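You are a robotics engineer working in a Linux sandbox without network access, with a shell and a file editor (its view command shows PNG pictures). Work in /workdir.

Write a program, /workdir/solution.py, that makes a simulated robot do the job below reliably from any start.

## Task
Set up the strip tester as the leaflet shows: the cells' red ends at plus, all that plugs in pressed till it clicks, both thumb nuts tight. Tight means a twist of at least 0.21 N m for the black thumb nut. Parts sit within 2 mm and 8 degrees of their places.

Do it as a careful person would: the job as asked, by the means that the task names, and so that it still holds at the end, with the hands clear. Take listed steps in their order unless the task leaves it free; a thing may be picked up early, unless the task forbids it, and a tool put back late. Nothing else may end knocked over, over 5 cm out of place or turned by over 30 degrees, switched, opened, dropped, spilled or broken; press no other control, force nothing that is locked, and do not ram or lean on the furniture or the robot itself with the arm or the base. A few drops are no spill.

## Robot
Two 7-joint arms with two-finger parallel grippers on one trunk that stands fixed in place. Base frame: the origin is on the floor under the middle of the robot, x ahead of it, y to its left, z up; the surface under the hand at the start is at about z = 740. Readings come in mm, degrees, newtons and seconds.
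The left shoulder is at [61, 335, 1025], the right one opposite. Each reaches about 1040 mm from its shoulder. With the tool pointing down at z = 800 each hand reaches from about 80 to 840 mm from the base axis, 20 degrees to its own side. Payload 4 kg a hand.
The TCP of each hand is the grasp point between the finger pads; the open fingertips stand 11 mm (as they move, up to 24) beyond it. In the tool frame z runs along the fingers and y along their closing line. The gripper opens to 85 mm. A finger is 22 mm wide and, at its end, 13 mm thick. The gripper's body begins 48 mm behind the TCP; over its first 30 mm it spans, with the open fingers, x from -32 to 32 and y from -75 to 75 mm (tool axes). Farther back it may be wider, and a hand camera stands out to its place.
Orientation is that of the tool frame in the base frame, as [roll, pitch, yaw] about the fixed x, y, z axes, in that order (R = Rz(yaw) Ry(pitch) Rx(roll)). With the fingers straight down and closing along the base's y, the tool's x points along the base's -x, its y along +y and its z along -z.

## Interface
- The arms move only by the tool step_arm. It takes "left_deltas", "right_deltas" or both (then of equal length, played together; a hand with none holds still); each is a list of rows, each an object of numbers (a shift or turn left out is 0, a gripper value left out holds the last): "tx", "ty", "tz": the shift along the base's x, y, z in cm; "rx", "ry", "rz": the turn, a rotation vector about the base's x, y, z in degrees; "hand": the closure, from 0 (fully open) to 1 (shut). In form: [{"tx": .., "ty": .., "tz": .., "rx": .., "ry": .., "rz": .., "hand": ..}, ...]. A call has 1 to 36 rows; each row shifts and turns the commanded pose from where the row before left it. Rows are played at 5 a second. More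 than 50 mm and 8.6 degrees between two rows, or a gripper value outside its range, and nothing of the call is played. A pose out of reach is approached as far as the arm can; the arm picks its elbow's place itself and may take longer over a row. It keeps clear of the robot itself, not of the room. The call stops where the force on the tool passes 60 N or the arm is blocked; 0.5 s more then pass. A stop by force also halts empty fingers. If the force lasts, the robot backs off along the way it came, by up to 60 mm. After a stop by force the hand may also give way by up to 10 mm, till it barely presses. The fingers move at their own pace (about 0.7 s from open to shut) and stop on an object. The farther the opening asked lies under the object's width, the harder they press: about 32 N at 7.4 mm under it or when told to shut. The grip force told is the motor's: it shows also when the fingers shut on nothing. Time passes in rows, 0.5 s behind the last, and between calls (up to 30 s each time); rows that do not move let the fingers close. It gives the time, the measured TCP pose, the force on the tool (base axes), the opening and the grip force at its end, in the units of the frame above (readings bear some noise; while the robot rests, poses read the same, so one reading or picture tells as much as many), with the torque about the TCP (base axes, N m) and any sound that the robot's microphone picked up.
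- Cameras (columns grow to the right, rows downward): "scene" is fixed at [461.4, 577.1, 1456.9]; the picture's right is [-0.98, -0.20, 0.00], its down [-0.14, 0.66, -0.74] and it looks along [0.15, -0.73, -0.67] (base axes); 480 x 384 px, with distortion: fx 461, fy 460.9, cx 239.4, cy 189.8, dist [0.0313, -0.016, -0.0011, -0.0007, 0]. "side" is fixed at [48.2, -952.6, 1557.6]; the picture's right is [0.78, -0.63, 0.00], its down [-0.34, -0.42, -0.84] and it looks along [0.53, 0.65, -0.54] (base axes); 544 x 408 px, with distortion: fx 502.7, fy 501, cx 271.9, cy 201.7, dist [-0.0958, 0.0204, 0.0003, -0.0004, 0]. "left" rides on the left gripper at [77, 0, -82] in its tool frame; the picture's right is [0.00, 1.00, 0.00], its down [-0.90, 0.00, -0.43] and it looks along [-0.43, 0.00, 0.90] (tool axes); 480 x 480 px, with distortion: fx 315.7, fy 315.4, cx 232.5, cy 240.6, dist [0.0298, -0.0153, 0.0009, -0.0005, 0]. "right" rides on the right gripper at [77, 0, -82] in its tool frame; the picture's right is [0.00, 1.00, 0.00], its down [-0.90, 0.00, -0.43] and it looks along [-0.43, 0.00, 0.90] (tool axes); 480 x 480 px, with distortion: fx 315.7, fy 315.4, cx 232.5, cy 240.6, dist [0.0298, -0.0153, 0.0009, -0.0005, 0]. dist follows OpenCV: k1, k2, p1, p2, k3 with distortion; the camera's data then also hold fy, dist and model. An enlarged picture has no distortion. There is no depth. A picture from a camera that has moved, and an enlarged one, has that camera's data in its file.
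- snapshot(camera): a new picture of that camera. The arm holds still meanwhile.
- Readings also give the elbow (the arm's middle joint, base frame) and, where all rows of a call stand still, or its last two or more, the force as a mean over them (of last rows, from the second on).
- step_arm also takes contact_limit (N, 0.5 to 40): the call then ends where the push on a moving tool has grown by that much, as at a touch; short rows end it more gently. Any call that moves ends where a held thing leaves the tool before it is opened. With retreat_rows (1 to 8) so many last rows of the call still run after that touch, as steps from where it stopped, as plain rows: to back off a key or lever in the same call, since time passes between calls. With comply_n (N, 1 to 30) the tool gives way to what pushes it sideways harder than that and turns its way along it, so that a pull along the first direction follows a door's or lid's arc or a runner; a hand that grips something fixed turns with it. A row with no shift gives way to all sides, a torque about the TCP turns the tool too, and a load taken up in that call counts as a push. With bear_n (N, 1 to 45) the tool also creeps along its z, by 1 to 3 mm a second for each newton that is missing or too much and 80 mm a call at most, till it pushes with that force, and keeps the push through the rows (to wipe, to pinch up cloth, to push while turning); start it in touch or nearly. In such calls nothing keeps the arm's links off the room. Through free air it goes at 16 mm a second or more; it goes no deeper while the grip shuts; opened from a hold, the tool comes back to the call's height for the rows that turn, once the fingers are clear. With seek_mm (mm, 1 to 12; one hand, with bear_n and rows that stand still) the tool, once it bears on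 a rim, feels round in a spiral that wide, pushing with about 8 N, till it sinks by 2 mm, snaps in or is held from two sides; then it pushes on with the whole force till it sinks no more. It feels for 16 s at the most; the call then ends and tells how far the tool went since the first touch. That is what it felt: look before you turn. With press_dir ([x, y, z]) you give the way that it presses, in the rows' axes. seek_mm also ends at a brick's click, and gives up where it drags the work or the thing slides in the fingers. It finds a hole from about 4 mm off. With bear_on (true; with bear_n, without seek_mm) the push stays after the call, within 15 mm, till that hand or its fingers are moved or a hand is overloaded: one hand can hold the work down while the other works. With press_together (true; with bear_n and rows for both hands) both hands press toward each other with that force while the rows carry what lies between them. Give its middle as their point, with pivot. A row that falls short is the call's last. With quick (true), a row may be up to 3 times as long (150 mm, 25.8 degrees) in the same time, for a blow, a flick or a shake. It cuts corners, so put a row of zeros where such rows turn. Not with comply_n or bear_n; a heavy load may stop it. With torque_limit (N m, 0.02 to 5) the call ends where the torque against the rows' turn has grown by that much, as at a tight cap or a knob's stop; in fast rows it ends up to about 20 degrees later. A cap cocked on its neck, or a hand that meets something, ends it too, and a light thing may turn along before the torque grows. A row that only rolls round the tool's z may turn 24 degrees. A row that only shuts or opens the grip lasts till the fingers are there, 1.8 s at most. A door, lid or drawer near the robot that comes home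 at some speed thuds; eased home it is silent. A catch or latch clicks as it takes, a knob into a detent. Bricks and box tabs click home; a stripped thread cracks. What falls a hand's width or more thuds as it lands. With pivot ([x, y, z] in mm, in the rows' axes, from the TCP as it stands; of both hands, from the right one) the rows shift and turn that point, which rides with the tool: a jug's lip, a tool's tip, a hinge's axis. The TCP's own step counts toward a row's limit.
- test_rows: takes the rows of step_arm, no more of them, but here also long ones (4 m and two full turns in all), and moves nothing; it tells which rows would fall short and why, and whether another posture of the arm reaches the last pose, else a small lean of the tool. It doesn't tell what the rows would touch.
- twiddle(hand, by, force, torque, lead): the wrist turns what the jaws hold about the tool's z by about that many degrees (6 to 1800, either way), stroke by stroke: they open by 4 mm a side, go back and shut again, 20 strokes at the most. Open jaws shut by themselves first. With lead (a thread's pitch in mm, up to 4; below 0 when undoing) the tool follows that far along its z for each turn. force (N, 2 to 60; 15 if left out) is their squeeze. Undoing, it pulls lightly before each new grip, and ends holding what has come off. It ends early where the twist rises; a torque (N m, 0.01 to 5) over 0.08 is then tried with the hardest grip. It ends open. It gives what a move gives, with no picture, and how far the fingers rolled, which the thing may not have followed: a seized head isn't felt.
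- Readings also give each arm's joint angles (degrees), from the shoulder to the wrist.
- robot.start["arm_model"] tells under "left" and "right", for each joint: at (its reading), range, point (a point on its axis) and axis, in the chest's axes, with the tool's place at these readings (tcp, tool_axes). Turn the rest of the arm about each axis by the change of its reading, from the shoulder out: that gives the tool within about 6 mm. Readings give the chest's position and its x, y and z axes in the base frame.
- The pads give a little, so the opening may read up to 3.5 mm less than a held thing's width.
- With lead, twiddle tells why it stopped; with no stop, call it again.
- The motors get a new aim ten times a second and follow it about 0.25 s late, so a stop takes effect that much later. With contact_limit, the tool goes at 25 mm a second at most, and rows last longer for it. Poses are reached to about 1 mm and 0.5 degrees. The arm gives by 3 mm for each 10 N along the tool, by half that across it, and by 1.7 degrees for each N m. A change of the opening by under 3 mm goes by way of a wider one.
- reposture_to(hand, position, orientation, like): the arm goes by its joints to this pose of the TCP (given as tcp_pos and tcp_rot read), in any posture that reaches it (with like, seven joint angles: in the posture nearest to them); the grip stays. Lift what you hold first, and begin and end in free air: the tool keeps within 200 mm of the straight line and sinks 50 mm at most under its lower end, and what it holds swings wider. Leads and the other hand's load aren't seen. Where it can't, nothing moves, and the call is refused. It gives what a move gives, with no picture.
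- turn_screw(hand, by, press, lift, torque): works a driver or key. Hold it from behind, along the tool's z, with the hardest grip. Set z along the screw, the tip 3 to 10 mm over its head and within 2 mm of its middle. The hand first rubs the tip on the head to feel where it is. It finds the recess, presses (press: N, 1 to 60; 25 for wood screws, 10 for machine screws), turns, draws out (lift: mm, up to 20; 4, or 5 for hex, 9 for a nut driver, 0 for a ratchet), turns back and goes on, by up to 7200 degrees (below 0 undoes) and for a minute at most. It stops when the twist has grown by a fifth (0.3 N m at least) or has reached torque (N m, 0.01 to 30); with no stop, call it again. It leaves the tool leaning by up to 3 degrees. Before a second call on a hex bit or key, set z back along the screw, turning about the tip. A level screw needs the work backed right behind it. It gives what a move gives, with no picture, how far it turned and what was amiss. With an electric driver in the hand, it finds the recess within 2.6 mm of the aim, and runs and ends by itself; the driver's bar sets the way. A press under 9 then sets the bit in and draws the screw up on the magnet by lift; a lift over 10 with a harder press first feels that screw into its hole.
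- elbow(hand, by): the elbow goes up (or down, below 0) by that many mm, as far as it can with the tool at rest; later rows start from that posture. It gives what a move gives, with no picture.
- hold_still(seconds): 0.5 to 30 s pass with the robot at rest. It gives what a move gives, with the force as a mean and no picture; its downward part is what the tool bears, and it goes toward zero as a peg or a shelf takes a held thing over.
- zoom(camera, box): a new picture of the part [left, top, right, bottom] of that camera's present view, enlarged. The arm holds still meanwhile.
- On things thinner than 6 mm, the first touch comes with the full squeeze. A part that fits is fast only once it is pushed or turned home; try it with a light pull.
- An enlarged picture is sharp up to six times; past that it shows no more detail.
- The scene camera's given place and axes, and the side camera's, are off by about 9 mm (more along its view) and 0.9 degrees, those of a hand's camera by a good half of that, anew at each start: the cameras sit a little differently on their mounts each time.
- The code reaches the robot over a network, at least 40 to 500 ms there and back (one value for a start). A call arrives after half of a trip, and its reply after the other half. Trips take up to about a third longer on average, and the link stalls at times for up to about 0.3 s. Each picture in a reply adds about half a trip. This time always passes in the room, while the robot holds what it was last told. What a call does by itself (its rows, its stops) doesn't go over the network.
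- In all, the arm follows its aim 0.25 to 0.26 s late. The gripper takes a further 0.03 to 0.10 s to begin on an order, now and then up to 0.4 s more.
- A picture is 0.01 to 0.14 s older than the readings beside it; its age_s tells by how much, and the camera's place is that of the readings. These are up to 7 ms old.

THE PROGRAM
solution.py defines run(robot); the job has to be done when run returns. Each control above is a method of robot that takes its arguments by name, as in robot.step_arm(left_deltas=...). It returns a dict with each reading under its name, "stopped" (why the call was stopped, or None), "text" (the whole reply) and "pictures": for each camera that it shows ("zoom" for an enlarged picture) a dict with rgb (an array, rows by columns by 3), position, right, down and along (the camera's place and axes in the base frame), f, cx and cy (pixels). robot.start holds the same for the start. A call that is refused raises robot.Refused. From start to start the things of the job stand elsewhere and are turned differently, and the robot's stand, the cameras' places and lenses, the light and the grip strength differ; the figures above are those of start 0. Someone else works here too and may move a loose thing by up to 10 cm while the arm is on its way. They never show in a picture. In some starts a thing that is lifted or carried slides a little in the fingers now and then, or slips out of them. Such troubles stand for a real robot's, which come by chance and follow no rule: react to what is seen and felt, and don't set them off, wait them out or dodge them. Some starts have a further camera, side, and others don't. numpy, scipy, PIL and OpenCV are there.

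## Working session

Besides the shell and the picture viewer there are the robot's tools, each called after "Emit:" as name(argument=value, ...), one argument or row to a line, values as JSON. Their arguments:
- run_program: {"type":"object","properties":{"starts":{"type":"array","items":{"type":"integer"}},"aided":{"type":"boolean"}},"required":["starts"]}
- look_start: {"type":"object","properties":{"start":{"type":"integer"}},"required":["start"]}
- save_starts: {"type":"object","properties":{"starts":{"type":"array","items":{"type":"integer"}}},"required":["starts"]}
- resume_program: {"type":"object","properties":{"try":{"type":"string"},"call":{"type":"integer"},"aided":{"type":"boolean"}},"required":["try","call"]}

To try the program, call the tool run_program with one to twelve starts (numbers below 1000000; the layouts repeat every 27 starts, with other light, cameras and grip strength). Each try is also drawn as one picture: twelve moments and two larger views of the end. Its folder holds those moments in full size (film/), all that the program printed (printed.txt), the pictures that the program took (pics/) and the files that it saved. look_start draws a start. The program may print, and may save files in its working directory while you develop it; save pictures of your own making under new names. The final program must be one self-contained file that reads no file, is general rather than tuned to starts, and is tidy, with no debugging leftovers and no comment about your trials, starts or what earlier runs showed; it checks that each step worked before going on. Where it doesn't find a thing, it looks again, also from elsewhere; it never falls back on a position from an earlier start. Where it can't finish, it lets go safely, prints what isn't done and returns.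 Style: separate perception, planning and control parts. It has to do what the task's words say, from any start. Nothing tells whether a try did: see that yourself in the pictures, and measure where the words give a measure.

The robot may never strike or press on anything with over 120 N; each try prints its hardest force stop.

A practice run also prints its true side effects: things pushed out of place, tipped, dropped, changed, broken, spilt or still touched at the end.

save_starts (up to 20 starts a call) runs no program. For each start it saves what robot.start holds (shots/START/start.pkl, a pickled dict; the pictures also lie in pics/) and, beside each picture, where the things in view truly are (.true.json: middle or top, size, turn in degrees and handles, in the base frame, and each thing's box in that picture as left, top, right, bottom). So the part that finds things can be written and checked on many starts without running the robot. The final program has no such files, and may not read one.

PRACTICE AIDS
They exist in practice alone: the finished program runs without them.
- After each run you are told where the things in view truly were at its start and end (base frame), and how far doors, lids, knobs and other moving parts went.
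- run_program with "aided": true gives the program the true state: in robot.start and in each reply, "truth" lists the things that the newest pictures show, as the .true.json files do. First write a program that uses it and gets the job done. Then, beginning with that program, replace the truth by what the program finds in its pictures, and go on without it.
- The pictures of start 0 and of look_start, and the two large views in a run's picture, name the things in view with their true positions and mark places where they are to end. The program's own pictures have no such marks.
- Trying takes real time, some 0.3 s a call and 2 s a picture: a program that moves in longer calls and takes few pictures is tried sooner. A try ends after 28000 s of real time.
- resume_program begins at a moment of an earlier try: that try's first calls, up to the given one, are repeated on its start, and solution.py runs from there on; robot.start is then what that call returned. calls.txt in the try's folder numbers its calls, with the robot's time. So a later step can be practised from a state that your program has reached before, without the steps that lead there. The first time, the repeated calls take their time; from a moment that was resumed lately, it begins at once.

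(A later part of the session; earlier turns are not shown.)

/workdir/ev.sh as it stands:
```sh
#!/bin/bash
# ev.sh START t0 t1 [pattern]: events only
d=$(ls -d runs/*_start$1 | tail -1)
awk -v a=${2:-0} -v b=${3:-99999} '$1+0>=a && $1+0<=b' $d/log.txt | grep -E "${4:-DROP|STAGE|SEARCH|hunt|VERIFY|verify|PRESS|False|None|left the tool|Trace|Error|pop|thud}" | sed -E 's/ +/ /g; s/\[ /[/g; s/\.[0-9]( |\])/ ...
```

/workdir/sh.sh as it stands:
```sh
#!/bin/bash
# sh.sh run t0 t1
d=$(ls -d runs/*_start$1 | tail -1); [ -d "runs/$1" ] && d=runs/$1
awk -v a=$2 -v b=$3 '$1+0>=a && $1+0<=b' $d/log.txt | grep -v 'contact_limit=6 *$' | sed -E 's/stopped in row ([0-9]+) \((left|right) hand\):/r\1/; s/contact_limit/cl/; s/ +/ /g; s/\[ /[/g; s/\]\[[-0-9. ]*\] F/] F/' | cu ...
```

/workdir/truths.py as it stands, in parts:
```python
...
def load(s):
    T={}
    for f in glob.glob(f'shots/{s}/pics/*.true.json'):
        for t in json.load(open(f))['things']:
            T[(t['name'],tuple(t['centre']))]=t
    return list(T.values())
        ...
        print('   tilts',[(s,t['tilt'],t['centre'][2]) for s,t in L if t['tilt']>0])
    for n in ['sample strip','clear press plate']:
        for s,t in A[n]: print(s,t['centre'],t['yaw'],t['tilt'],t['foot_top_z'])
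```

```bash
cd /workdir && cat runs/02[3-6]*/log.txt | grep -o 'STOP:.*' | sed -E 's/row [0-9]+/row N/; s/(left|right) hand/H/; s/-?[0-9]+(\.[0-9]+)?/#/g; s/ HEARD.*//' | sort | uniq -c | sort -rn | head -20; head -c 1500 runs/026_start290/calls.txt; grep -rhi "commanded" runs/*/printed.txt runs/*/*.txt 2>/dev/null | grep -oE "[^:]*commanded pose[^\"]*" | sed -E 's/-?[0-9]+(\.[0-9]+)?/#/g' | cut -c1-300 | sort | uniq -c | sort -rn | head
```

```text
    836 STOP:stopped in row N (H): TOUCH
    178 STOP:stopped in row N (H): it sank and bears again, or is held from two sides; the commanded pose is now t
    121 STOP:stopped in row N (H): it sank and bears again, or is held from two sides; the commanded pose is now th
     80 STOP:stopped in row N (H): the torque grew by the amount asked; the commanded pose is now the measured one
     28 STOP:stopped in row N (H): the held thing left the tool; the commanded pose is now the measured one
      6 STOP:stopped in row N (H): the torque grew by the amount asked; the commanded pose is now the measured on
1 4.0 s step_arm
2 6.6 s step_arm
3 8.8 s step_arm
4 9.0 s zoom
5 10.5 s step_arm
6 10.6 s zoom
7 12.1 s step_arm
8 12.2 s zoom
9 14.9 s step_arm
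10 15.0 s zoom
11 18.4 s step_arm
12 18.5 s zoom
13 20.0 s step_arm
14 20.1 s zoom
15 21.6 s step_arm
16 21.7 s zoom
17 23.2 s step_arm
18 23.4 s zoom
19 24.6 s step_arm
20 24.8 s zoom
21 28.9 s step_arm
22 31.1 s step_arm
23 31.2 s zoom
24 32.7 s step_arm
25 32.8 s zoom
26 34.4 s step_arm
27 34.5 s zoom
28 37.2 s step_arm
29 37.4 s zoom
30 40.6 s step_arm
31 40.8 s zoom
32 42.4 s step_arm
33 42.5 s zoom
34 44.0 s step_arm
35 44.1 s zoom
36 45.6 s step_arm
37 45.7 s zoom
38 47.0 s step_arm
39 47.1 s zoom
40 51.3 s step_arm
41 84.8 s step_arm
42 85.0 s zoom
43 86.8 s step_arm
44 88.7 s step_arm
45 89.7 s step_arm
46 90.9 s step_arm
47 92.2 s step_arm
48 96.7 s step_arm
49 96.8 s zoom
50 98.4 s step_arm
51 100.7 s step_arm
52 102.7 s step_arm
53 104.8 s step_arm
54 104.9 s zoom
55 110.0 s step_arm
56 110.1 s zoom
57 111.9 s step_arm
58 113.5 s step_arm
59 114.8 s step_arm
60 116.0 s step_arm
61 117.2 s step_arm
62 121.1 s step_arm
63 121.2 s zoom
64 123.2 s step_arm
65 125.4 s step_arm
66 127.5 s step_arm
67 129.5 s step_arm
68 129.6 s zoom
69 136.4 s step_arm
70 140.1 s step_arm
71 140.2 s zoom
72 142.0 s step_arm
73 143.6 s step_arm
74 144.5 s step_arm
75 145.5 s step_arm
76 146.7 s step_arm
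77 148.0 s step_arm
78 152.0 s step_arm
79 152.2 s zoom
80 154.3 s step_arm
81 156.0 s step_arm
82 160.0 s step_arm
83 161.7 s step_arm
84 163.    199  it sank and bears again, or is held from two sides; the commanded pose is now t HEARD:snap
    137  it sank and bears again, or is held from two sides; the commanded pose is now th HEARD:snap
    115  the torque grew by the amount asked; the commanded pose is now the measured one
     52  it sank and bears again, or is held from two sides; the commanded pose is now t
     37  it sank and bears again, or is held from two sides; the commanded pose is now th
     36  the held thing left the tool; the commanded pose is now the measured one
      6  the torque grew by the amount asked; the commanded pose is now the measured on
      4  it sank and bears again, or is held from two sides; the commanded pose is now the measured one ['the left tool went since the first touch: [#, #, #]']
      3  the held thing left the tool; the commanded pose is now the measured one HEARD:thud
      3  the force on the tool changed by as much as was asked; the commanded pose now lies on the row's line, as far along as the tool got [
```

```bash
cd /workdir && ./sh.sh 291 0 3000 250 | awk '/TIGHTEN/{c++} c==1' | tail -22; cat st_ins.py | head -30
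```

```text
 756.7 ~ sight thumb nut v60 s0.97 c1.00 [-0.0 -0.5 0.0][-0.0 -0.0 -2.4]
 758.6 . travel R 3 [809.8 -227.8 796.9] y161 l[28 -10] e [-0.9 0.7 1.5] 0.2 F [-0.2 0.2 -0.2] T [2 2 -2] w41.2/0 sw14 22,60,18,65,2,31,-36 
 760.6 . slide R 6 [811.3 -228.2 768.9] y161 l[28 -10] e [0.6 0.3 -1.5] 0.2 F [1.1 0.8 0.2] T [-1 2 -3] w41.2/0 sw15 cl=5 
 761.9 . take R 1 [811.2 -228.2 769.1] y161 l[28 -10] e [0.3 0.2 -0.7] 0.1 F [-0.1 -0.3 0.5] T [-4 1 3] w27.2/36 sw15 
 763.2 . slide R 3 [811.8 -228.8 775.2] y161 l[28 -10] e [0.8 -0.5 -0.3] 0.1 F [-0.1 -0.8 -0.4] T [0 -3 2] w27.2/36 sw15 cl=12 
 764.5 . slide R 3 [811.4 -227.8 797.2] y161 l[28 -10] e [0.1 0.7 -0.2] 0.0 F [-0.1 -0.2 -0.1] T [0 -1 -2] w27.2/36 sw15 
 764.5 take -> <thumb nut [-6.7 0.3 21.1] t150 h180 s0.97>
 764.5 FIT R <thumb nut [-6.7 0.3 21.1] t150 h180 s0.97> [758.9 113.6 830.0]
 769.1 . travel R 13 [755.6 108.1 874.1] y-165 l[29 8] e [1.3 -4.3 -4.0] 0.4 F [0.3 -0.6 0.3] T [3 6 -1] w27.2/35 sw5 38,62,8,44,5,46,-24 
 769.1 PARK R <thumb nut [-6.7 0.0 21.1] t150 h-180 s1.00> True
 774.5 . park R 20 [376.5 -467.4 1031.6] y-70 l[0 0] e [-3.5 2.6 1.6] 0.5 F [-1.0 -0.2 -0.6] T [0 0 2] w26.9/36 sw3 
 775.9 REPOSTURE_TO [array([-31.1, 7.3, -8.5, 101.8, 1.4, 70.7, 132.1])] None
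 775.9 park -> True
 781.0 . travel R 18 [749.6 112.6 877.4] y-165 l[29 8] e [-4.7 0.2 -0.7] 0.5 F [-0.1 -0.5 -0.2] T [6 -1 6] w26.9/36 sw10 41,61,13,45,0,46,-22 
 781.0 ~ inhand thumb nut v61 s0.98 [-1.6 0.1 -1.7][0.0 1.0 0.0]
 781.0 INSERT R <thumb nut [-8.3 0.1 19.4] t151 h180 s0.98> [756.8 113.2 851.0] [758.9 113.6 830.0]
 783.7 . slide R 4 [760.6 113.2 864.4] y-165 l[28 8] e [3.8 -0.0 0.9] 0.2 F [-0.3 0.2 0.2] T [1 -2 0] w26.9/36 sw9 cl=4 
 786.2 . lower R 8 [757.0 113.3 849.6] y-165 l[28 7] e [0.2 0.1 1.6] 0.4 F [0.0 0.2 0.1] T [1 3 -2] w26.9/36 sw10 cl=4 STOP:r8 TOUCH
 786.2 insert -> True
 788.0 . release R 4 [757.5 113.9 865.2] y-165 l[28 7] e [0.5 0.6 0.6] 0.0 F [-0.1 -0.7 -0.4] T [3 -1 1] w45.9/0 sw9 
 790.3 . travel R 5 [729.7 105.3 928.7] y-165 l[28 8] e [1.1 -0.4 0.3] 0.4 F [-0.4 0.6 0.9] T [-1 1 -1] w45.9/0 sw9 41,56,12,46,0,51,-22 
 790.3 ~ sight thumb nut v62 s0.97 c1.00 [0.0 -0.2 0.0][0.0 -0.0 0.0]
import glob,re,sys,collections
import numpy as np
rows=[]
for d in sorted(glob.glob('runs/0[12]*_start*')):
    n=int(d[5:8])
    if n<int(sys.argv[1]): continue
    try: L=open(d+'/log.txt').read().splitlines()
    except: continue
    ih=[];cur=None
    for l in L:
        if ' TAKE ' in l: ih=[]
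        m=re.search(r'~ inhand (.*) v(\d+) s([\d.]+) \[(.*?)\]\[(.*?)\]',l)
        if m: ih.append((int(m[2]),float(m[3]),np.array(m[4].split(),float),np.array(m[5].split(),float)))
        m=re.search(r' INSERT (\w) <(.*?) \[',l)
        if m: cur=dict(d=d[5:],t=float(l[:6]),kind=m[2],ih=list(ih),seek=None,low=[],pop=0,sw=0);ih=[]
        if cur:
            if 'HEARD:pop' in l: cur['pop']+=1
            m=re.search(r'\. (lower|seek) .*? e \[(.*?)\].*sw(\d+)',l)
            if m:
                if m[1]=='lower': cur['low'].append(np.array(m[2].split(),float));cur['sw']=int(m[3])
                else: cur['seek']=(np.array(m[2].split(),float),int(m[3]),'STOP' in l)
            m=re.search(r'insert -> (\w+)',l)
            if m: cur['ok']=m[1]=='True';rows.append(cur);cur=None
C=collections.defaultdict(lambda:np.zeros(5,int))
for r in rows:
    if '216' in r['d']: continue
    C[r['kind']]+=[1,r['seek'] is not None,r['seek'] is not None and r['ok'],not r['ok'],r['pop']>0]
print('n seek seekok fail pop')
for k,v in C.items(): print(k,v)
if len(sys.argv)>2:
```

```bash
cd /workdir && for d in runs/02[3-6]_*; do echo -n "${d:5} s$(grep -o 'HEARD:snap' $d/log.txt | wc -l) p$(grep -o 'HEARD:pop' $d/log.txt | wc -l) pr$(grep -c ' PRESS' $d/log.txt) $(grep -o 'fitted [0-9]*' $d/printed.txt) | "; done | fold -w 200; echo; cat runs/02[3-6]*/log.txt | grep -o 'HEARD:[a-z ]*' | sort | uniq -c
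```

```text
023_start163 s0 p0 pr0  | 023_start170 s0 p0 pr0  | 023_start172 s0 p0 pr0  | 023_start177 s0 p0 pr0  | 023_start178 s0 p0 pr0  | 023_start179 s0 p0 pr0  | 023_start181 s13 p1 pr1 fitted 20 | 023_star
t182 s12 p0 pr0 fitted 20 | 023_start184 s0 p0 pr0  | 023_start185 s12 p0 pr0 fitted 20 | 023_start187 s12 p0 pr0 fitted 20 | 023_start189 s0 p0 pr0  | 024_start190 s12 p0 pr0 fitted 20 | 024_start192
 s12 p0 pr0 fitted 20 | 024_start197 s12 p0 pr0 fitted 20 | 024_start198 s12 p0 pr0 fitted 20 | 024_start199 s12 p0 pr0 fitted 20 | 024_start201 s12 p0 pr0 fitted 20 | 024_start203 s12 p0 pr0 fitted 2
0 | 024_start204 s12 p0 pr0 fitted 20 | 024_start205 s6 p0 pr0 fitted 14 | 024_start206 s6 p0 pr0 fitted 11 | 024_start211 s13 p1 pr2 fitted 20 | 024_start216 s8 p5 pr8 fitted 5 | 025_start217 s12 p0 
pr0 fitted 20 | 025_start218 s12 p0 pr0 fitted 20 | 025_start221 s12 p0 pr0 fitted 20 | 025_start222 s12 p0 pr0 fitted 20 | 025_start223 s12 p0 pr0 fitted 20 | 025_start226 s13 p1 pr2 fitted 20 | 025_
start229 s12 p0 pr0 fitted 20 | 025_start230 s12 p0 pr0 fitted 20 | 025_start232 s12 p0 pr0 fitted 20 | 025_start233 s12 p0 pr0 fitted 20 | 025_start240 s12 p0 pr0 fitted 20 | 025_start243 s7 p0 pr0 f
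itted 15 | 026_start270 s14 p2 pr6 fitted 20 | 026_start273 s12 p0 pr0 fitted 20 | 026_start274 s12 p0 pr0 fitted 20 | 026_start278 s12 p0 pr0 fitted 20 | 026_start279 s12 p0 pr0 fitted 20 | 026_start
281 s12 p0 pr0 fitted 20 | 026_start282 s6 p0 pr1 fitted 11 | 026_start285 s7 p0 pr0 fitted 15 | 026_start288 s6 p0 pr0 fitted 8 | 026_start289 s12 p0 pr0 fitted 20 | 026_start290 s10 p4 pr8 fitted 10
 | 026_start291 s12 p0 pr0 fitted 20 | 
     13 HEARD:pop
      1 HEARD:pop 
    445 HEARD:snap
      3 HEARD:thud
```

```bash
cd /workdir && ./sh.sh 285 0 3000 210 | awk '/TAKE.*cell/{c=1} c' | grep -E "TAKE|take |slide|hunt|HEARD|STOP|insert" | grep -v "lower" | sed -n 8,62p | cut -c1-200
```

```text
 895.2 . seek L 3 [681.3 146.4 806.8] y90 l[0 4] e [0.1 -0.2 -3.7] 0.1 F [0.4 -0.9 -0.9] T [-4 0 4] w14.4/40 sw16 bear_n=10 seek_mm=4 STOP:r3 it sank and bears again, or is held from two sides; the co
 897.3 . slide L 6 [681.3 146.4 806.8] y90 l[0 4] e [0.0 0.0 5.8] 0.1 F [0.4 0.4 -0.3] T [-6 -3 -4] w14.4/40 sw16 cl=8 STOP:r6 TOUCH
 897.3 insert -> True
 902.7 TAKE <move 17.6 L <cell [574.7 -49.5 746.6] t3 h-6 s0.50> pick [575.8 -46.5 769.2] y69 l[0 0] w52 to None STAGE>
 932.1 . slide L 9 [576.7 -47.0 768.8] y69 l[0 0] e [0.6 0.1 -0.4] 0.2 F [-0.2 0.1 -0.1] T [2 1 0] w58.0/0 sw21 cl=5 
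 934.0 . take L 1 [577.3 -47.7 771.4] y69 l[0 0] e [1.0 -0.7 2.4] 0.2 F [-0.4 -0.8 3.0] T [-1 -5 1] w49.2/39 sw20 
 935.5 . slide L 3 [576.7 -48.2 777.9] y69 l[0 0] e [-0.0 -0.9 2.3] 0.1 F [0.8 0.2 4.3] T [-5 2 1] w0.1/26 sw20 cl=12 STOP:r3 TOUCH
 938.1 . slide L 4 [575.5 -45.9 781.0] y69 l[0 0] e [-1.0 2.1 -25.5] 0.3 F [0.2 0.2 0.4] T [1 1 -2] w0.1/32 sw21 STOP:r3 the held thing left the tool; the commanded pose is now the measured one
 951.7 hunt#0 v67+4 r160 11s <cell [582.5 -53.3 747.0] t135 h8 s0.69>
 975.7 hunt#1 v71+4 r12 8s <cell [582.2 -53.4 747.0] t60 h7 s0.90>
 975.7 TAKE <move 12.4 L <cell [582.2 -53.4 747.0] t60 h7 s0.90> pick [594.3 -51.9 770.5] y-173 l[-10 -1] w14 to [510.0 130.0 747.0] STAGE>
 999.4 . slide L 6 [592.9 -51.9 770.4] y-173 l[-10 -1] e [-0.1 0.2 -0.1] 0.2 F [-0.8 -0.6 -0.5] T [-4 3 0] w19.6/0 sw10 cl=5 
1000.7 . take L 1 [593.0 -51.9 770.9] y-173 l[-10 -1] e [0.0 0.1 0.5] 0.1 F [0.8 0.1 0.0] T [0 3 2] w14.4/40 sw10 
1002.1 . slide L 3 [593.2 -51.1 777.4] y-173 l[-10 -1] e [0.2 0.9 0.8] 0.1 F [-0.2 0.1 0.1] T [1 -3 -2] w14.4/40 sw10 cl=12 
1003.6 . slide L 3 [593.0 -50.9 799.5] y-173 l[-10 -1] e [-0.1 0.7 0.6] 0.1 F [0.5 0.2 -0.9] T [4 0 2] w14.4/40 sw10 
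1003.6 take -> <cell [-7.8 0.2 25.7] t170 h-0 s0.69>
1015.1 . slide L 12 [498.3 123.4 770.9] y30 l[9 5] e [-0.6 -0.3 12.0] 0.8 F [0.1 0.4 0.7] T [-1 -1 1] w13.9/40 sw25 cl=3 STOP:r9 TOUCH
1017.0 TAKE <move 1.1 L <cell [509.1 129.5 747.0] t0 h-150 s1.00> pick [509.1 129.5 768.5] y30 l[0 0] w14 to [681.2 215.4 784.0] fit>
1026.0 . slide L 6 [509.4 129.0 768.5] y30 l[0 0] e [0.8 0.2 -0.0] 0.2 F [-0.2 0.3 0.3] T [2 -2 -1] w31.9/0 sw32 cl=5 
1027.4 . take L 1 [509.4 129.1 768.5] y30 l[0 0] e [0.5 0.2 -0.0] 0.3 F [0.7 0.0 0.0] T [2 1 2] w13.9/40 sw32 
1028.8 . slide L 3 [509.0 128.6 775.0] y30 l[0 0] e [-0.1 -0.4 0.5] 0.2 F [-0.7 -0.9 -0.2] T [2 3 -2] w13.9/40 sw31 cl=12 
1030.2 . slide L 3 [509.5 128.1 796.5] y30 l[0 0] e [0.4 -0.7 -0.2] 0.1 F [-0.2 0.3 -0.5] T [3 0 -2] w13.9/40 sw32 
1030.2 take -> <cell [0.8 0.2 21.5] t180 h0 s0.87>
1033.8 . travel L 12 [669.4 209.9 833.8] y86 l[0 0] e [-11.8 -6.3 -2.0] 4.5 F [-0.5 0.2 0.2] T [1 -1 1] w0.0/32 sw26 -1,57,-30,61,27,69,68 STOP:r12 the held thing left the tool; the commanded pose is 
1036.6 . slide L 4 [669.3 209.8 864.0] y85 l[0 0] e [0.0 0.0 0.4] 0.1 F [-0.8 -0.5 -0.8] T [0 -3 -2] w0.0/32 sw26 
1062.8 hunt#2 v82+4 r160 12s <cell [628.2 187.9 748.6] t3 h-111 s0.71>
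1087.3 hunt#3 v86+4 r12 10s <cell [627.4 186.3 748.4] t42 h-111 s0.87>
1087.3 TAKE <move 10.0 L <cell [627.4 186.3 748.4] t42 h-111 s0.87> pick [621.5 184.5 771.4] y71 l[14 4] w14 to [681.2 215.4 784.0] fit>
1115.2 . slide L 8 [621.7 184.1 771.7] y70 l[14 4] e [0.1 -0.2 0.3] 0.3 F [-2.0 -1.9 -0.2] T [-1 5 -1] w19.8/0 sw25 cl=5 
1116.7 . take L 1 [624.0 183.9 777.6] y71 l[15 4] e [2.4 -0.3 6.1] 0.9 F [-0.6 -1.0 0.1] T [0 0 -3] w0.0/32 sw25 STOP:r1 the held thing left the tool; the commanded pose is now the measured one
1133.3 hunt#4 v91+4 r160 12s <cell [636.9 184.4 747.7] t42 h-103 s0.68> <cell [678.1 148.5 796.9] t15 h-93 s0.31>
1158.9 hunt#5 v95+4 r12 10s <cell [636.7 184.4 747.0] t60 h-102 s0.90>
1158.9 take -> None
1158.9 TAKE <move 15.7 L <cell [636.7 184.4 747.0] t60 h-102 s0.90> pick [622.2 187.6 767.8] y168 l[15 -3] w50 to None STAGE>
1196.2 . slide L 7 [622.6 187.3 767.2] y167 l[15 -3] e [0.4 -0.3 -0.6] 0.2 F [1.2 0.9 0.0] T [3 2 0] w68.1/0 sw9 cl=5 
1198.1 . take L 1 [623.0 186.9 770.6] y167 l[15 -3] e [0.6 -0.6 3.0] 0.4 F [-0.5 -0.1 3.7] T [-14 -2 -8] w48.0/37 sw9 
1199.5 . slide L 3 [622.9 187.2 773.3] y168 l[15 -3] e [0.2 -0.0 -1.0] 0.3 F [-0.3 0.8 2.9] T [0 -2 -1] w0.2/24 sw8 cl=12 STOP:r3 TOUCH
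1202.1 . slide L 4 [623.3 188.5 777.6] y168 l[15 -3] e [0.3 1.4 -25.1] 0.0 F [-0.3 0.2 1.0] T [2 5 2] w0.2/32 sw9 STOP:r3 the held thing left the tool; the commanded pose is now the measured one
1219.6 hunt#6 v100+4 r160 12s <cell [642.7 159.9 747.0] t0 h-91 s0.76> <cell [676.3 148.4 800.7] t42 h-90 s0.45>
1247.5 hunt#7 v104+4 r12 10s <cell [642.5 161.2 747.0] t60 h-90 s0.85>
1247.5 TAKE <move 15.5 L <cell [642.5 161.2 747.0] t60 h-90 s0.85> pick [633.5 161.2 770.9] y180 l[0 0] w50 to None STAGE>
1284.7 . slide L 6 [633.2 161.7 770.1] y180 l[0 0] e [-0.3 0.5 -0.8] 0.1 F [0.2 -0.2 0.7] T [5 2 1] w67.8/0 sw12 cl=5 
1286.7 . take L 1 [633.3 161.1 773.7] y180 l[0 0] e [-0.1 -0.3 3.1] 0.4 F [-2.1 -0.4 4.6] T [-12 -2 6] w48.0/40 sw11 
1288.1 . slide L 3 [634.1 161.0 777.6] y180 l[0 0] e [0.6 -0.3 0.3] 0.3 F [0.5 0.0 3.5] T [2 -1 -2] w0.0/19 sw12 cl=12 STOP:r3 TOUCH
1290.6 . slide L 4 [632.9 160.8 785.5] y180 l[0 0] e [-1.2 -0.2 -21.0] 0.1 F [1.2 -0.5 1.2] T [-3 4 1] w0.0/30 sw12 STOP:r3 the held thing left the tool; the commanded pose is now the measured one
1304.7 hunt#8 v109+4 r160 13s <cell [642.2 160.5 748.1] t5 h-91 s0.70> <cell [677.2 149.5 797.3] t161 h-91 s0.42>
1330.9 hunt#9 v113+4 r12 10s <cell [642.2 158.5 747.0] t0 h-90 s0.87>
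1330.9 TAKE <move 15.5 L <cell [642.2 158.5 747.0] t0 h-90 s0.87> pick [633.2 158.5 770.9] y180 l[0 0] w50 to None STAGE>
1366.5 . slide L 6 [633.2 158.9 770.2] y180 l[0 0] e [-0.0 0.4 -0.7] 0.2 F [-1.0 0.0 -0.4] T [-3 -2 -2] w68.1/0 sw9 cl=5 
1368.4 . take L 1 [636.5 157.7 778.0] y180 l[0 0] e [3.3 -1.0 7.4] 0.5 F [-0.3 0.4 1.2] T [-3 1 0] w0.0/32 sw8 STOP:r1 the held thing left the tool; the commanded pose is now the measured one
1384.9 hunt#10 v118+4 r160 11s <cell [639.4 166.8 747.0] t60 h-90 s0.52> <cell [677.4 147.8 799.3] t16 h-90 s0.49>
1410.5 hunt#11 v122+4 r12 11s <cell [639.7 166.5 747.0] t60 h-90 s0.79>
1410.5 take -> None
1410.5 TAKE <move 17.6 R <cell [639.7 166.5 747.0] t60 h-90 s0.79> pick [625.1 166.5 766.2] y-0 l[30 0] w50 to None STAGE>
1455.3 . slide R 6 [624.9 165.8 764.9] y0 l[30 0] e [-0.0 -0.3 -1.3] 0.2 F [0.3 -0.6 -0.4] T [-1 3 3] w68.4/0 sw12 cl=5 
```

```bash
cd /workdir && cat truths.py | head -20; python3 - <<'E'
import json,glob
t=json.load(open('shots/18/pics/000_scene.true.json'))
print(str(t)[:500])
E
grep -h "find v0" runs/02[3-6]*/log.txt | grep -o "<sample strip[^>]*>" | awk '{printf "%s; ", $0}' | sed 's/sample strip//g' | fold -w 220
```

```text
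import json,glob,numpy as np
def load(s):
    T={}
    for f in glob.glob(f'shots/{s}/pics/*.true.json'):
        for t in json.load(open(f))['things']:
            T[(t['name'],tuple(t['centre']))]=t
    return list(T.values())
if __name__=='__main__':
    A={}
    for s in range(27):
        L=load(s)
        print(s,len(L),end='; ')
        for t in L: A.setdefault(t['name'],[]).append((s,t))
    print()
    for n,L in A.items():
        C=np.array([t['centre'] for s,t in L])
        print(n,len(L),C.min(0),C.max(0),set(tuple(t['size']) for s,t in L),set(k for s,t in L for k in t))
        print('   tilts',[(s,t['tilt'],t['centre'][2]) for s,t in L if t['tilt']>0])
    for n in ['sample strip','clear press plate']:
        for s,t in A[n]: print(s,t['centre'],t['yaw'],t['tilt'],t['foot_top_z'])
{'time_s': 0.0, 'things': [{'name': 'white end stop', 'centre': [645.0, 361.0, 756.0], 'size': [28.0, 48.0, 32.0], 'yaw': -21.0, 'tilt': 0, 'foot_top_z': [740.0, 772.0], 'box': [176, 281, 192, 310]}, {'name': 'spacer sleeve', 'centre': [671.0, -155.0, 756.0], 'size': [18.0, 17.0, 33.0], 'yaw': 179.0, 'tilt': 0, 'foot_top_z': [740.0, 773.0], 'box': [116, 141, 125, 154]}, {'name': 'white end stop', 'centre': [688.0, 281.0, 756.0], 'size': [28.0, 48.0, 32.0], 'yaw': -134.0, 'tilt': 0, 'foot_top_z':
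< [582.4  12.5 754.8] t1 h-123 s0.75>; < [534.6 -68.1 754.7] t0 h-86 s0.76>; < [ 498.6 -215.9  751.2] t17 h96 s0.78>; < [ 549.5 -101.0  752.4] t17 h60 s0.78>; < [ 579.7 -132.5  749.2] t6 h-176 s0.70>; < [585.4  34.4 754.
5] t0 h-90 s0.78>; < [ 482.4 -116.8  754.5] t0 h-89 s0.65>; < [ 534.6 -106.8  754.8] t1 h-92 s0.77>; < [460.6 -66.3 751.7] t9 h30 s0.76>; < [ 584.7 -115.8  755.1] t0 h-90 s0.74>; < [ 485.5 -124.2  754.5] t0 h-89 s0.77>; 
< [578.6  28.6 754.1] t11 h16 s0.75>; < [585.3  35.3 754.1] t0 h-90 s0.75>; < [ 485.2 -165.5  754.9] t0 h-90 s0.76>; < [585.0  35.0 754.8] t0 h-90 s0.77>; < [ 580.1 -131.6  748.6] t7 h-176 s0.72>; < [585.0  34.5 754.7] t
1 h-90 s0.77>; < [ 615.7 -151.2  745.0] t13 h88 s0.71>; < [485.1 -65.3 754.8] t1 h-90 s0.79>; < [ 335.2 -215.3  754.2] t0 h-90 s0.70>; < [485.1 -15.3 754.5] t0 h-90 s0.76>; < [ 585.3 -115.5  754.5] t0 h-90 s0.68>; < [535
.7 -72.9 754.6] t0 h-90 s0.78>; < [578.5  29.0 754.2] t11 h16 s0.77>; < [ 485.1 -165.3  755.0] t1 h-90 s0.78>; < [585.4  34.8 754.0] t0 h-90 s0.73>; < [434.7 -14.8 754.7] t0 h-90 s0.77>; < [ 579.6 -131.7  750.6] t7 h-176
 s0.71>; < [ 580.0 -132.5  750.1] t6 h-176 s0.76>; < [ 481.6 -116.6  754.5] t0 h-89 s0.76>; < [482.7 -61.4 754.6] t0 h-90 s0.80>; < [ 534.9 -106.5  754.6] t0 h-92 s0.78>; < [460.5 -65.6 751.9] t8 h29 s0.74>; < [ 563.7 -1
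31.3  751.9] t9 h-5 s0.75>; < [ 484.5 -124.7  754.9] t0 h-89 s0.79>; < [585.0  35.0 754.4] t0 h-90 s0.75>; < [514.2  14.7 744.8] t11 h-88 s0.77>; < [582.4  12.8 754.8] t1 h-123 s0.70>; < [534.7 -68.0 754.8] t0 h-86 s0.77
>; < [584.8 -65.6 754.7] t0 h-90 s0.77>; 
```

```bash
cd /workdir && python3 truths.py | tail -54 | head -27 | tr '\n' ';' | fold -w 220; echo; ls -d runs/*_start126 runs/*_start180; for s in 126 180; do ./ev.sh $s 0 3000 'TAKE.*strip|insert|Stopped' 200 | grep -A1 strip | head; tail -n2 $(ls -d runs/*_start$s | tail -1)/printed.txt; done; cat t_plan.py
```

```text
0 [580.0, -132.0, 750.0] -176.0 6 [740.0, 760.0];1 [585.0, 35.0, 755.0] -90.0 0 [752.0, 758.0];2 [616.0, -151.0, 745.0] 88.0 12 [739.0, 752.0];3 [482.0, -116.0, 755.0] -89.0 0 [752.0, 758.0];4 [483.0, -61.0, 755.0] -90.0
 0 [752.0, 758.0];5 [485.0, -65.0, 755.0] -90.0 0 [752.0, 758.0];6 [335.0, -215.0, 755.0] -90.0 0 [752.0, 758.0];7 [485.0, -15.0, 755.0] -90.0 0 [752.0, 758.0];8 [535.0, -107.0, 755.0] -92.0 0 [752.0, 758.0];9 [461.0, -6
6.0, 752.0] 30.0 9 [739.0, 765.0];10 [585.0, -115.0, 755.0] -90.0 0 [752.0, 758.0];11 [564.0, -131.0, 753.0] -5.0 9 [740.0, 766.0];12 [485.0, -125.0, 755.0] -89.0 0 [752.0, 758.0];13 [536.0, -73.0, 755.0] -90.0 0 [752.0,
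 758.0];14 [578.0, 29.0, 755.0] 16.0 11 [739.0, 771.0];15 [585.0, 35.0, 755.0] -90.0 0 [752.0, 758.0];16 [485.0, -165.0, 755.0] -90.0 0 [752.0, 758.0];17 [585.0, 35.0, 755.0] -90.0 0 [752.0, 758.0];18 [514.0, 15.0, 745.0
] -88.0 11 [739.0, 752.0];19 [583.0, 13.0, 755.0] -123.0 0 [752.0, 758.0];20 [535.0, -68.0, 755.0] -86.0 0 [752.0, 758.0];21 [585.0, -65.0, 755.0] -90.0 0 [752.0, 758.0];22 [514.0, -125.0, 750.0] 99.0 21 [737.0, 762.0];2
3 [499.0, -216.0, 752.0] 96.0 15 [738.0, 765.0];24 [435.0, -15.0, 755.0] -90.0 0 [752.0, 758.0];25 [550.0, -100.0, 753.0] 60.0 15 [737.0, 768.0];26 [535.0, -15.0, 755.0] -90.0 0 [752.0, 758.0];
runs/017_start126
runs/020_start180
 300 TAKE <move 83 L <strip [514 15 744] t11 h-88 s0.79> pick [516 -35 766] y92 l[0 0] w34 to [402 172 740] STAGE>
 329 TAKE <move 86 L <strip [514 15 745] t11 h-88 s0.74> pick [516 -35 766] y-88 l[0 1] w35 to [402 172 740] STAGE>
 363 TAKE <move 84 L <strip [514 14 745] t11 h-88 s0.76> pick [517 64 769] y92 l[-11 0] w34 to [402 172 740] STAGE>
 390 TAKE <move 86 R <strip [514 15 745] t11 h-88 s0.73> pick [516 -35 766] y-88 l[0 1] w35 to [402 172 740] STAGE>
 422 TAKE <move 89 R <strip [514 15 745] t11 h-88 s0.73> pick [515 -25 766] y92 l[0 1] w35 to [402 172 740] STAGE>
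 454 TAKE <move 91 R <strip [514 15 744] t11 h-88 s0.76> pick [516 -35 766] y-88 l[0 1] w35 to [402 172 740] STAGE>
 483 TAKE <move 92 L <strip [514 15 745] t11 h-88 s0.73> pick [515 -35 766] y-88 l[0 1] w35 to [402 172 740] STAGE>
 521 TAKE <move 92 L <strip [514 15 744] t11 h-88 s0.73> pick [516 -35 766] y92 l[0 1] w35 to [402 172 740] STAGE>
 551 TAKE <move 95 R <strip [514 15 744] t11 h-88 s0.73> pick [515 -25 766] y92 l[0 1] w35 to [402 172 740] STAGE>
 587 TAKE <move 96 L <strip [514 15 745] t12 h-88 s0.74> pick [515 -29 769] y86 l[-4 35] w34 to [659 110 800] fit>
Stopped: a sample strip could not be fitted.
done [6, 2, 0, 0, 0, 0, 0, 0, 0] t 631.2
 365 TAKE <move 24 L <strip [513 14 745] t11 h-88 s0.77> pick [516 -54 764] y-88 l[0 0] w34 to None STAGE>
 435 TAKE <move 2 L <strip [575 365 742] t0 h-88 s0.86> pick [575 365 765] y-88 l[0 0] w34 to [658 109 800] fit>
 530 TAKE <move 6 L <strip [661 341 742] t1 h-86 s0.85> pick [662 332 766] y94 l[-1 0] w34 to [658 109 800] fit>
 620 TAKE <move 13 L <strip [640 341 742] t0 h-88 s0.83> pick [641 331 765] y92 l[0 0] w34 to [658 109 800] fit>
 667 . insert L 9 [658 101 825] y90 l[0 0] e [-0 1 2] 0 F [-0 0 0] T [-8 0 -1] w34.2/35 sw5 contact_limit=4 STOP:stopped in row 9 (left hand): TOUCH
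fitted 20 t 1374.0 drops 0
exec(open('t_bench.py').read().rsplit("if __name__",1)[0])
def frontier(step,todo):
    if step[0][0] is not BLOCK or len(todo)==len(step):return todo
    i=[step.index(t) for t in step if t not in todo]
    return [t for t in todo if step.index(t) in(min(i)-1,max(i)+1)]
for k in sys.argv[1:]:
    b,arms=make_bench(k);T=b.tester.pose;busy=None;t0=time.time();print('layout',k,T.p[:2].round(),end=': ')
    for step in LEAFLET:
        todo=list(step);n=0
        while todo and n<12:
            n+=1;fr=frontier(step,todo);kind=fr[0][0]
            if kind is BLOCK and len(todo)==6: fr=[min(todo,key=lambda t:abs((T@t[1]).p[1]))]
            fr=[t for t in fr if t[0] is kind];goals=[T@t[1] for t in fr]
            m=best_move(b,arms,[p for p in b.loose if p.kind is kind],goals,busy)
            if m is None: print('NONE',kind.name);break
            busy=m.arm;b.loose.remove(m.part)
            if m.goal is None:
                print('FETCH',kind.name,round(m.cost,1),end=' ');b.loose.append(Part(kind,rest_poses(b,m.part,[kind.upright])[0]));continue
            g=m.part.pose.inverse()@m.pick
            from copy import copy
            gs=grasps_of(kind);al=(Pose.stack([m.part.pose])[0]@kind.turns)[:,None]@gs.poses[None];d=np.linalg.norm(al.p-m.pick.p,axis=-1)+np.abs(al.R-m.pick.R).sum((-1,-2))*10
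            gi=np.unravel_index(d.argmin(),d.shape);c,tl=stances(m.arm,kind,m.goal,gs[[gi[1]]],Relief(b),m.fitting);tip=((tl[0]@gs.poses[gi[1]].inverse())@kind.turns).tilt.min()
            if m.cost>9: print(f"[put{c[0]:.0f} q{gs.costs[gi[1]]:.1f} tip{tip:.0f} lean{angle_between(tl.R[0,:,2],-UP):.0f}]",end='')
            print(f"{kind.name.split()[-1][:3]}{m.arm.name[0].upper()}{'' if m.fitting else '*'}{m.cost:.1f}/{angle_between(m.pick.R[:,2],-UP):.0f}°w{m.width:.0f}",end=' ',flush=True)
            if m.fitting: b.fitted.append(Part(kind,m.goal));todo.remove(fr[goals.index(m.goal)])
            else: b.loose.append(Part(kind,m.goal))
    print(round(time.time()-t0),'s')
```

```bash
cd /workdir && ./sh.sh 282 0 3000 200 | awk '/TAKE.*plate/{c=1} c' | sed -n 1,26p; ./ev.sh 218 0 3000 'TAKE.*strip' 200; head -30 t_bench.py
```

```text
 566.9 TAKE <move 0.7 R <press plate [484.3 100.1 756.0] t3 h90 s0.71> pick [483.6 100.1 770.9] y-90 l[3 0] w48 to [658.7 -40.1 807.0] fit>
 572.6 . travel R 9 [480.4 99.0 855.6] y-90 l[3 0] e [-0.2 -1.1 -0.2] 0.4 F [0.3 -0.3 -0.6] T [1 1 2] w66.2/0 sw16 37,49,-20,69,20,63,31 
 572.6 ~ sight press plate v71 s0.98 c1.00 [0.1 0.3 -0.0][0.0 -0.0 0.1]
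 574.4 . travel R 3 [483.0 100.5 794.1] y-90 l[3 0] e [0.6 0.1 -1.7] 0.2 F [-0.5 -0.2 0.3] T [2 -3 0] w66.2/0 sw16 37,54,-18,71,21,56,30 
 576.0 . slide R 5 [484.9 101.0 771.2] y-90 l[3 0] e [1.2 0.6 0.3] 0.1 F [1.5 -0.3 0.4] T [-1 2 4] w66.2/0 sw17 cl=5 
 577.6 . take R 1 [484.9 101.0 771.5] y-90 l[3 0] e [0.7 0.4 0.5] 0.2 F [-0.7 0.4 0.4] T [-1 4 1] w48.2/25 sw16 
 579.0 . slide R 3 [484.8 101.0 776.7] y-90 l[3 0] e [0.3 0.2 -0.5] 0.1 F [-0.4 0.2 -0.2] T [1 1 2] w48.2/24 sw16 cl=12 
 580.2 . slide R 3 [483.7 101.1 799.4] y-90 l[3 0] e [-0.9 0.2 0.4] 0.0 F [0.0 0.1 -1.2] T [-1 -5 3] w48.2/24 sw16 
 580.2 take -> <press plate [-0.6 -1.2 15.5] t180 h-0 s0.98>
 580.2 FIT R <press plate [-0.6 -1.2 15.5] t180 h-0 s0.98> [658.7 -40.1 807.0]
 583.4 . travel R 10 [658.7 -42.6 871.1] y-90 l[0 0] e [0.0 -3.1 2.6] 0.2 F [-0.2 -0.3 -1.0] T [2 2 -3] w48.2/25 sw19 19,60,-20,44,18,79,56 
 583.4 ~ inhand press plate v72 s0.96 [0.0 -0.6 8.0][-0.1 -0.3 0.0]
 586.2 . travel R 2 [659.5 -38.9 876.8] y-90 l[0 1] e [0.2 0.7 0.3] 0.3 F [-0.3 -0.5 -0.6] T [0 2 1] w48.2/25 sw20 19,60,-21,43,17,80,57 
 586.2 ~ inhand press plate v73 s0.95 [-0.2 -0.0 0.0][-0.0 -0.0 0.0]
 586.2 INSERT R <press plate [-0.8 -0.7 23.5] t180 h0 s0.95> [659.4 -39.4 834.5] [658.7 -40.1 807.0]
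 587.8 . slide R 4 [658.1 -37.4 859.9] y-90 l[0 1] e [-1.3 2.0 -2.6] 0.3 F [-0.2 -0.7 -1.5] T [0 2 0] w48.2/25 sw19 cl=4 
 589.9 . lower R 15 [660.5 -38.5 856.8] y-90 l[0 0] e [1.1 0.9 25.3] 0.3 F [-0.6 -0.8 0.9] T [4 -1 -5] w48.2/24 sw21 cl=4 STOP:r7 TOUCH
 593.1 . seek R 3 [661.4 -40.7 845.5] y-91 l[0 3] e [0.9 -2.2 -11.3] 2.8 F [0.1 0.6 -0.2] T [5 -2 1] w48.2/25 sw22 bear_n=10 seek_mm=4 STOP:r3 it sank and bears again, or is held from two sides; the c
 594.8 . slide R 13 [661.5 -40.8 845.5] y-91 l[0 3] e [0.1 -0.1 19.0] 0.1 F [0.4 -0.7 1.7] T [0 0 1] w48.2/25 sw22 cl=7 STOP:r5 TOUCH
 594.8 insert -> False
 596.8 . slide R 7 [659.2 -39.6 875.8] y-90 l[0 0] e [-0.2 -0.2 -0.7] 0.2 F [-0.2 -0.7 -1.7] T [0 0 -4] w48.2/25 sw20 
 598.1 . travel R 2 [658.3 -39.3 877.3] y-90 l[0 0] e [-0.4 0.1 0.8] 0.2 F [-0.2 -0.5 0.0] T [0 -2 -2] w48.2/25 sw20 19,60,-20,43,17,80,57 
 598.1 ~ inhand press plate v74 s0.93 [2.4 0.2 4.8][0.1 -176.4 0.1]
 598.1 SET_DOWN R <press plate [1.5 0.2 28.4] t3 h-180 s0.93> [485.5 99.4 751.8]
 604.1 . travel R 15 [423.8 -26.0 810.9] y-90 l[0 1] e [-1.2 0.7 1.1] 0.6 F [-0.4 -0.1 -0.6] T [-4 -2 -1] w48.2/25 sw14 27,40,-20,99,19,43,34 
 606.4 . slide R 17 [425.3 -26.8 795.3] y-90 l[0 1] e [0.3 -0.1 27.5] 0.6 F [-0.4 -0.4 -1.0] T [3 -1 -2] w48.2/25 sw14 cl=3 STOP:r9 TOUCH
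 299 TAKE <move 23 R <strip [615 -151 745] t13 h88 s0.71> pick [614 -202 764] y88 l[0 0] w34 to None STAGE>
 360 TAKE <move 11 R <strip [505 -83 742] t0 h102 s0.89> pick [505 -83 765] y102 l[0 0] w34 to [584 -115 752] STAGE>
 415 TAKE <move 4 R <strip [583 -114 755] t1 h90 s0.76> pick [584 -86 775] y-90 l[-1 -20] w34 to [758 -39 800] fit>
exec(open('t_det.py').read().split("if __name__")[0])
BY={k.name:k for k in [*KINDS,*HOLDERS]}
def make_bench(k):
    s,T,arms,V=pickle.load(open(f'cal/{k}.pkl','rb'));b=Bench(T)
    for a in arms.values():a.shunned=[];a.home=Pose([380,a.side*470,1030],tool_axes(a.side*70))
    P=[Part(BY[n],Pose(p,R)) for n,p,R in pickle.load(open(f'cal/parts{k}.pkl','rb'))]
    b.fixtures=[p for p in P if p.kind in HOLDERS];b.add_loose([p for p in P if p.kind not in HOLDERS])
    if not os.path.exists(f'cal/cloud{k}.npy'):
        S=[v for v in V if v.tag=='survey'];C=[v for v in V if v.tag=='scout']
        np.save(f'cal/cloud{k}.npy',np.vstack([stereo_points(a,c) for a,c in [(S[i],S[i+1]) for i in(0,1,3,4,6,7,9,10)]+list(zip(C[::2],C[1::2]))]))
    b.map_clutter(np.load(f'cal/cloud{k}.npy'));return b,list(arms.values())
def show(b):
    H=Relief(b).layers[0];im=cv2.applyColorMap(np.clip(np.sqrt(np.maximum(H-740,0))*14,0,255).astype('u1'),cv2.COLORMAP_TURBO)*(H>700)[...,None].astype('u1')
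    return im[::-1,::-1].copy()
if __name__=='__main__':
    o=[]
    for k in sys.argv[1:]:
        t0=time.time();b,arms=make_bench(k);t1=time.time();o.append(show(b));print(t1-t0,time.time()-t1)
    montage(o,'v/a.png',2,.62,sys.argv[1:])
```

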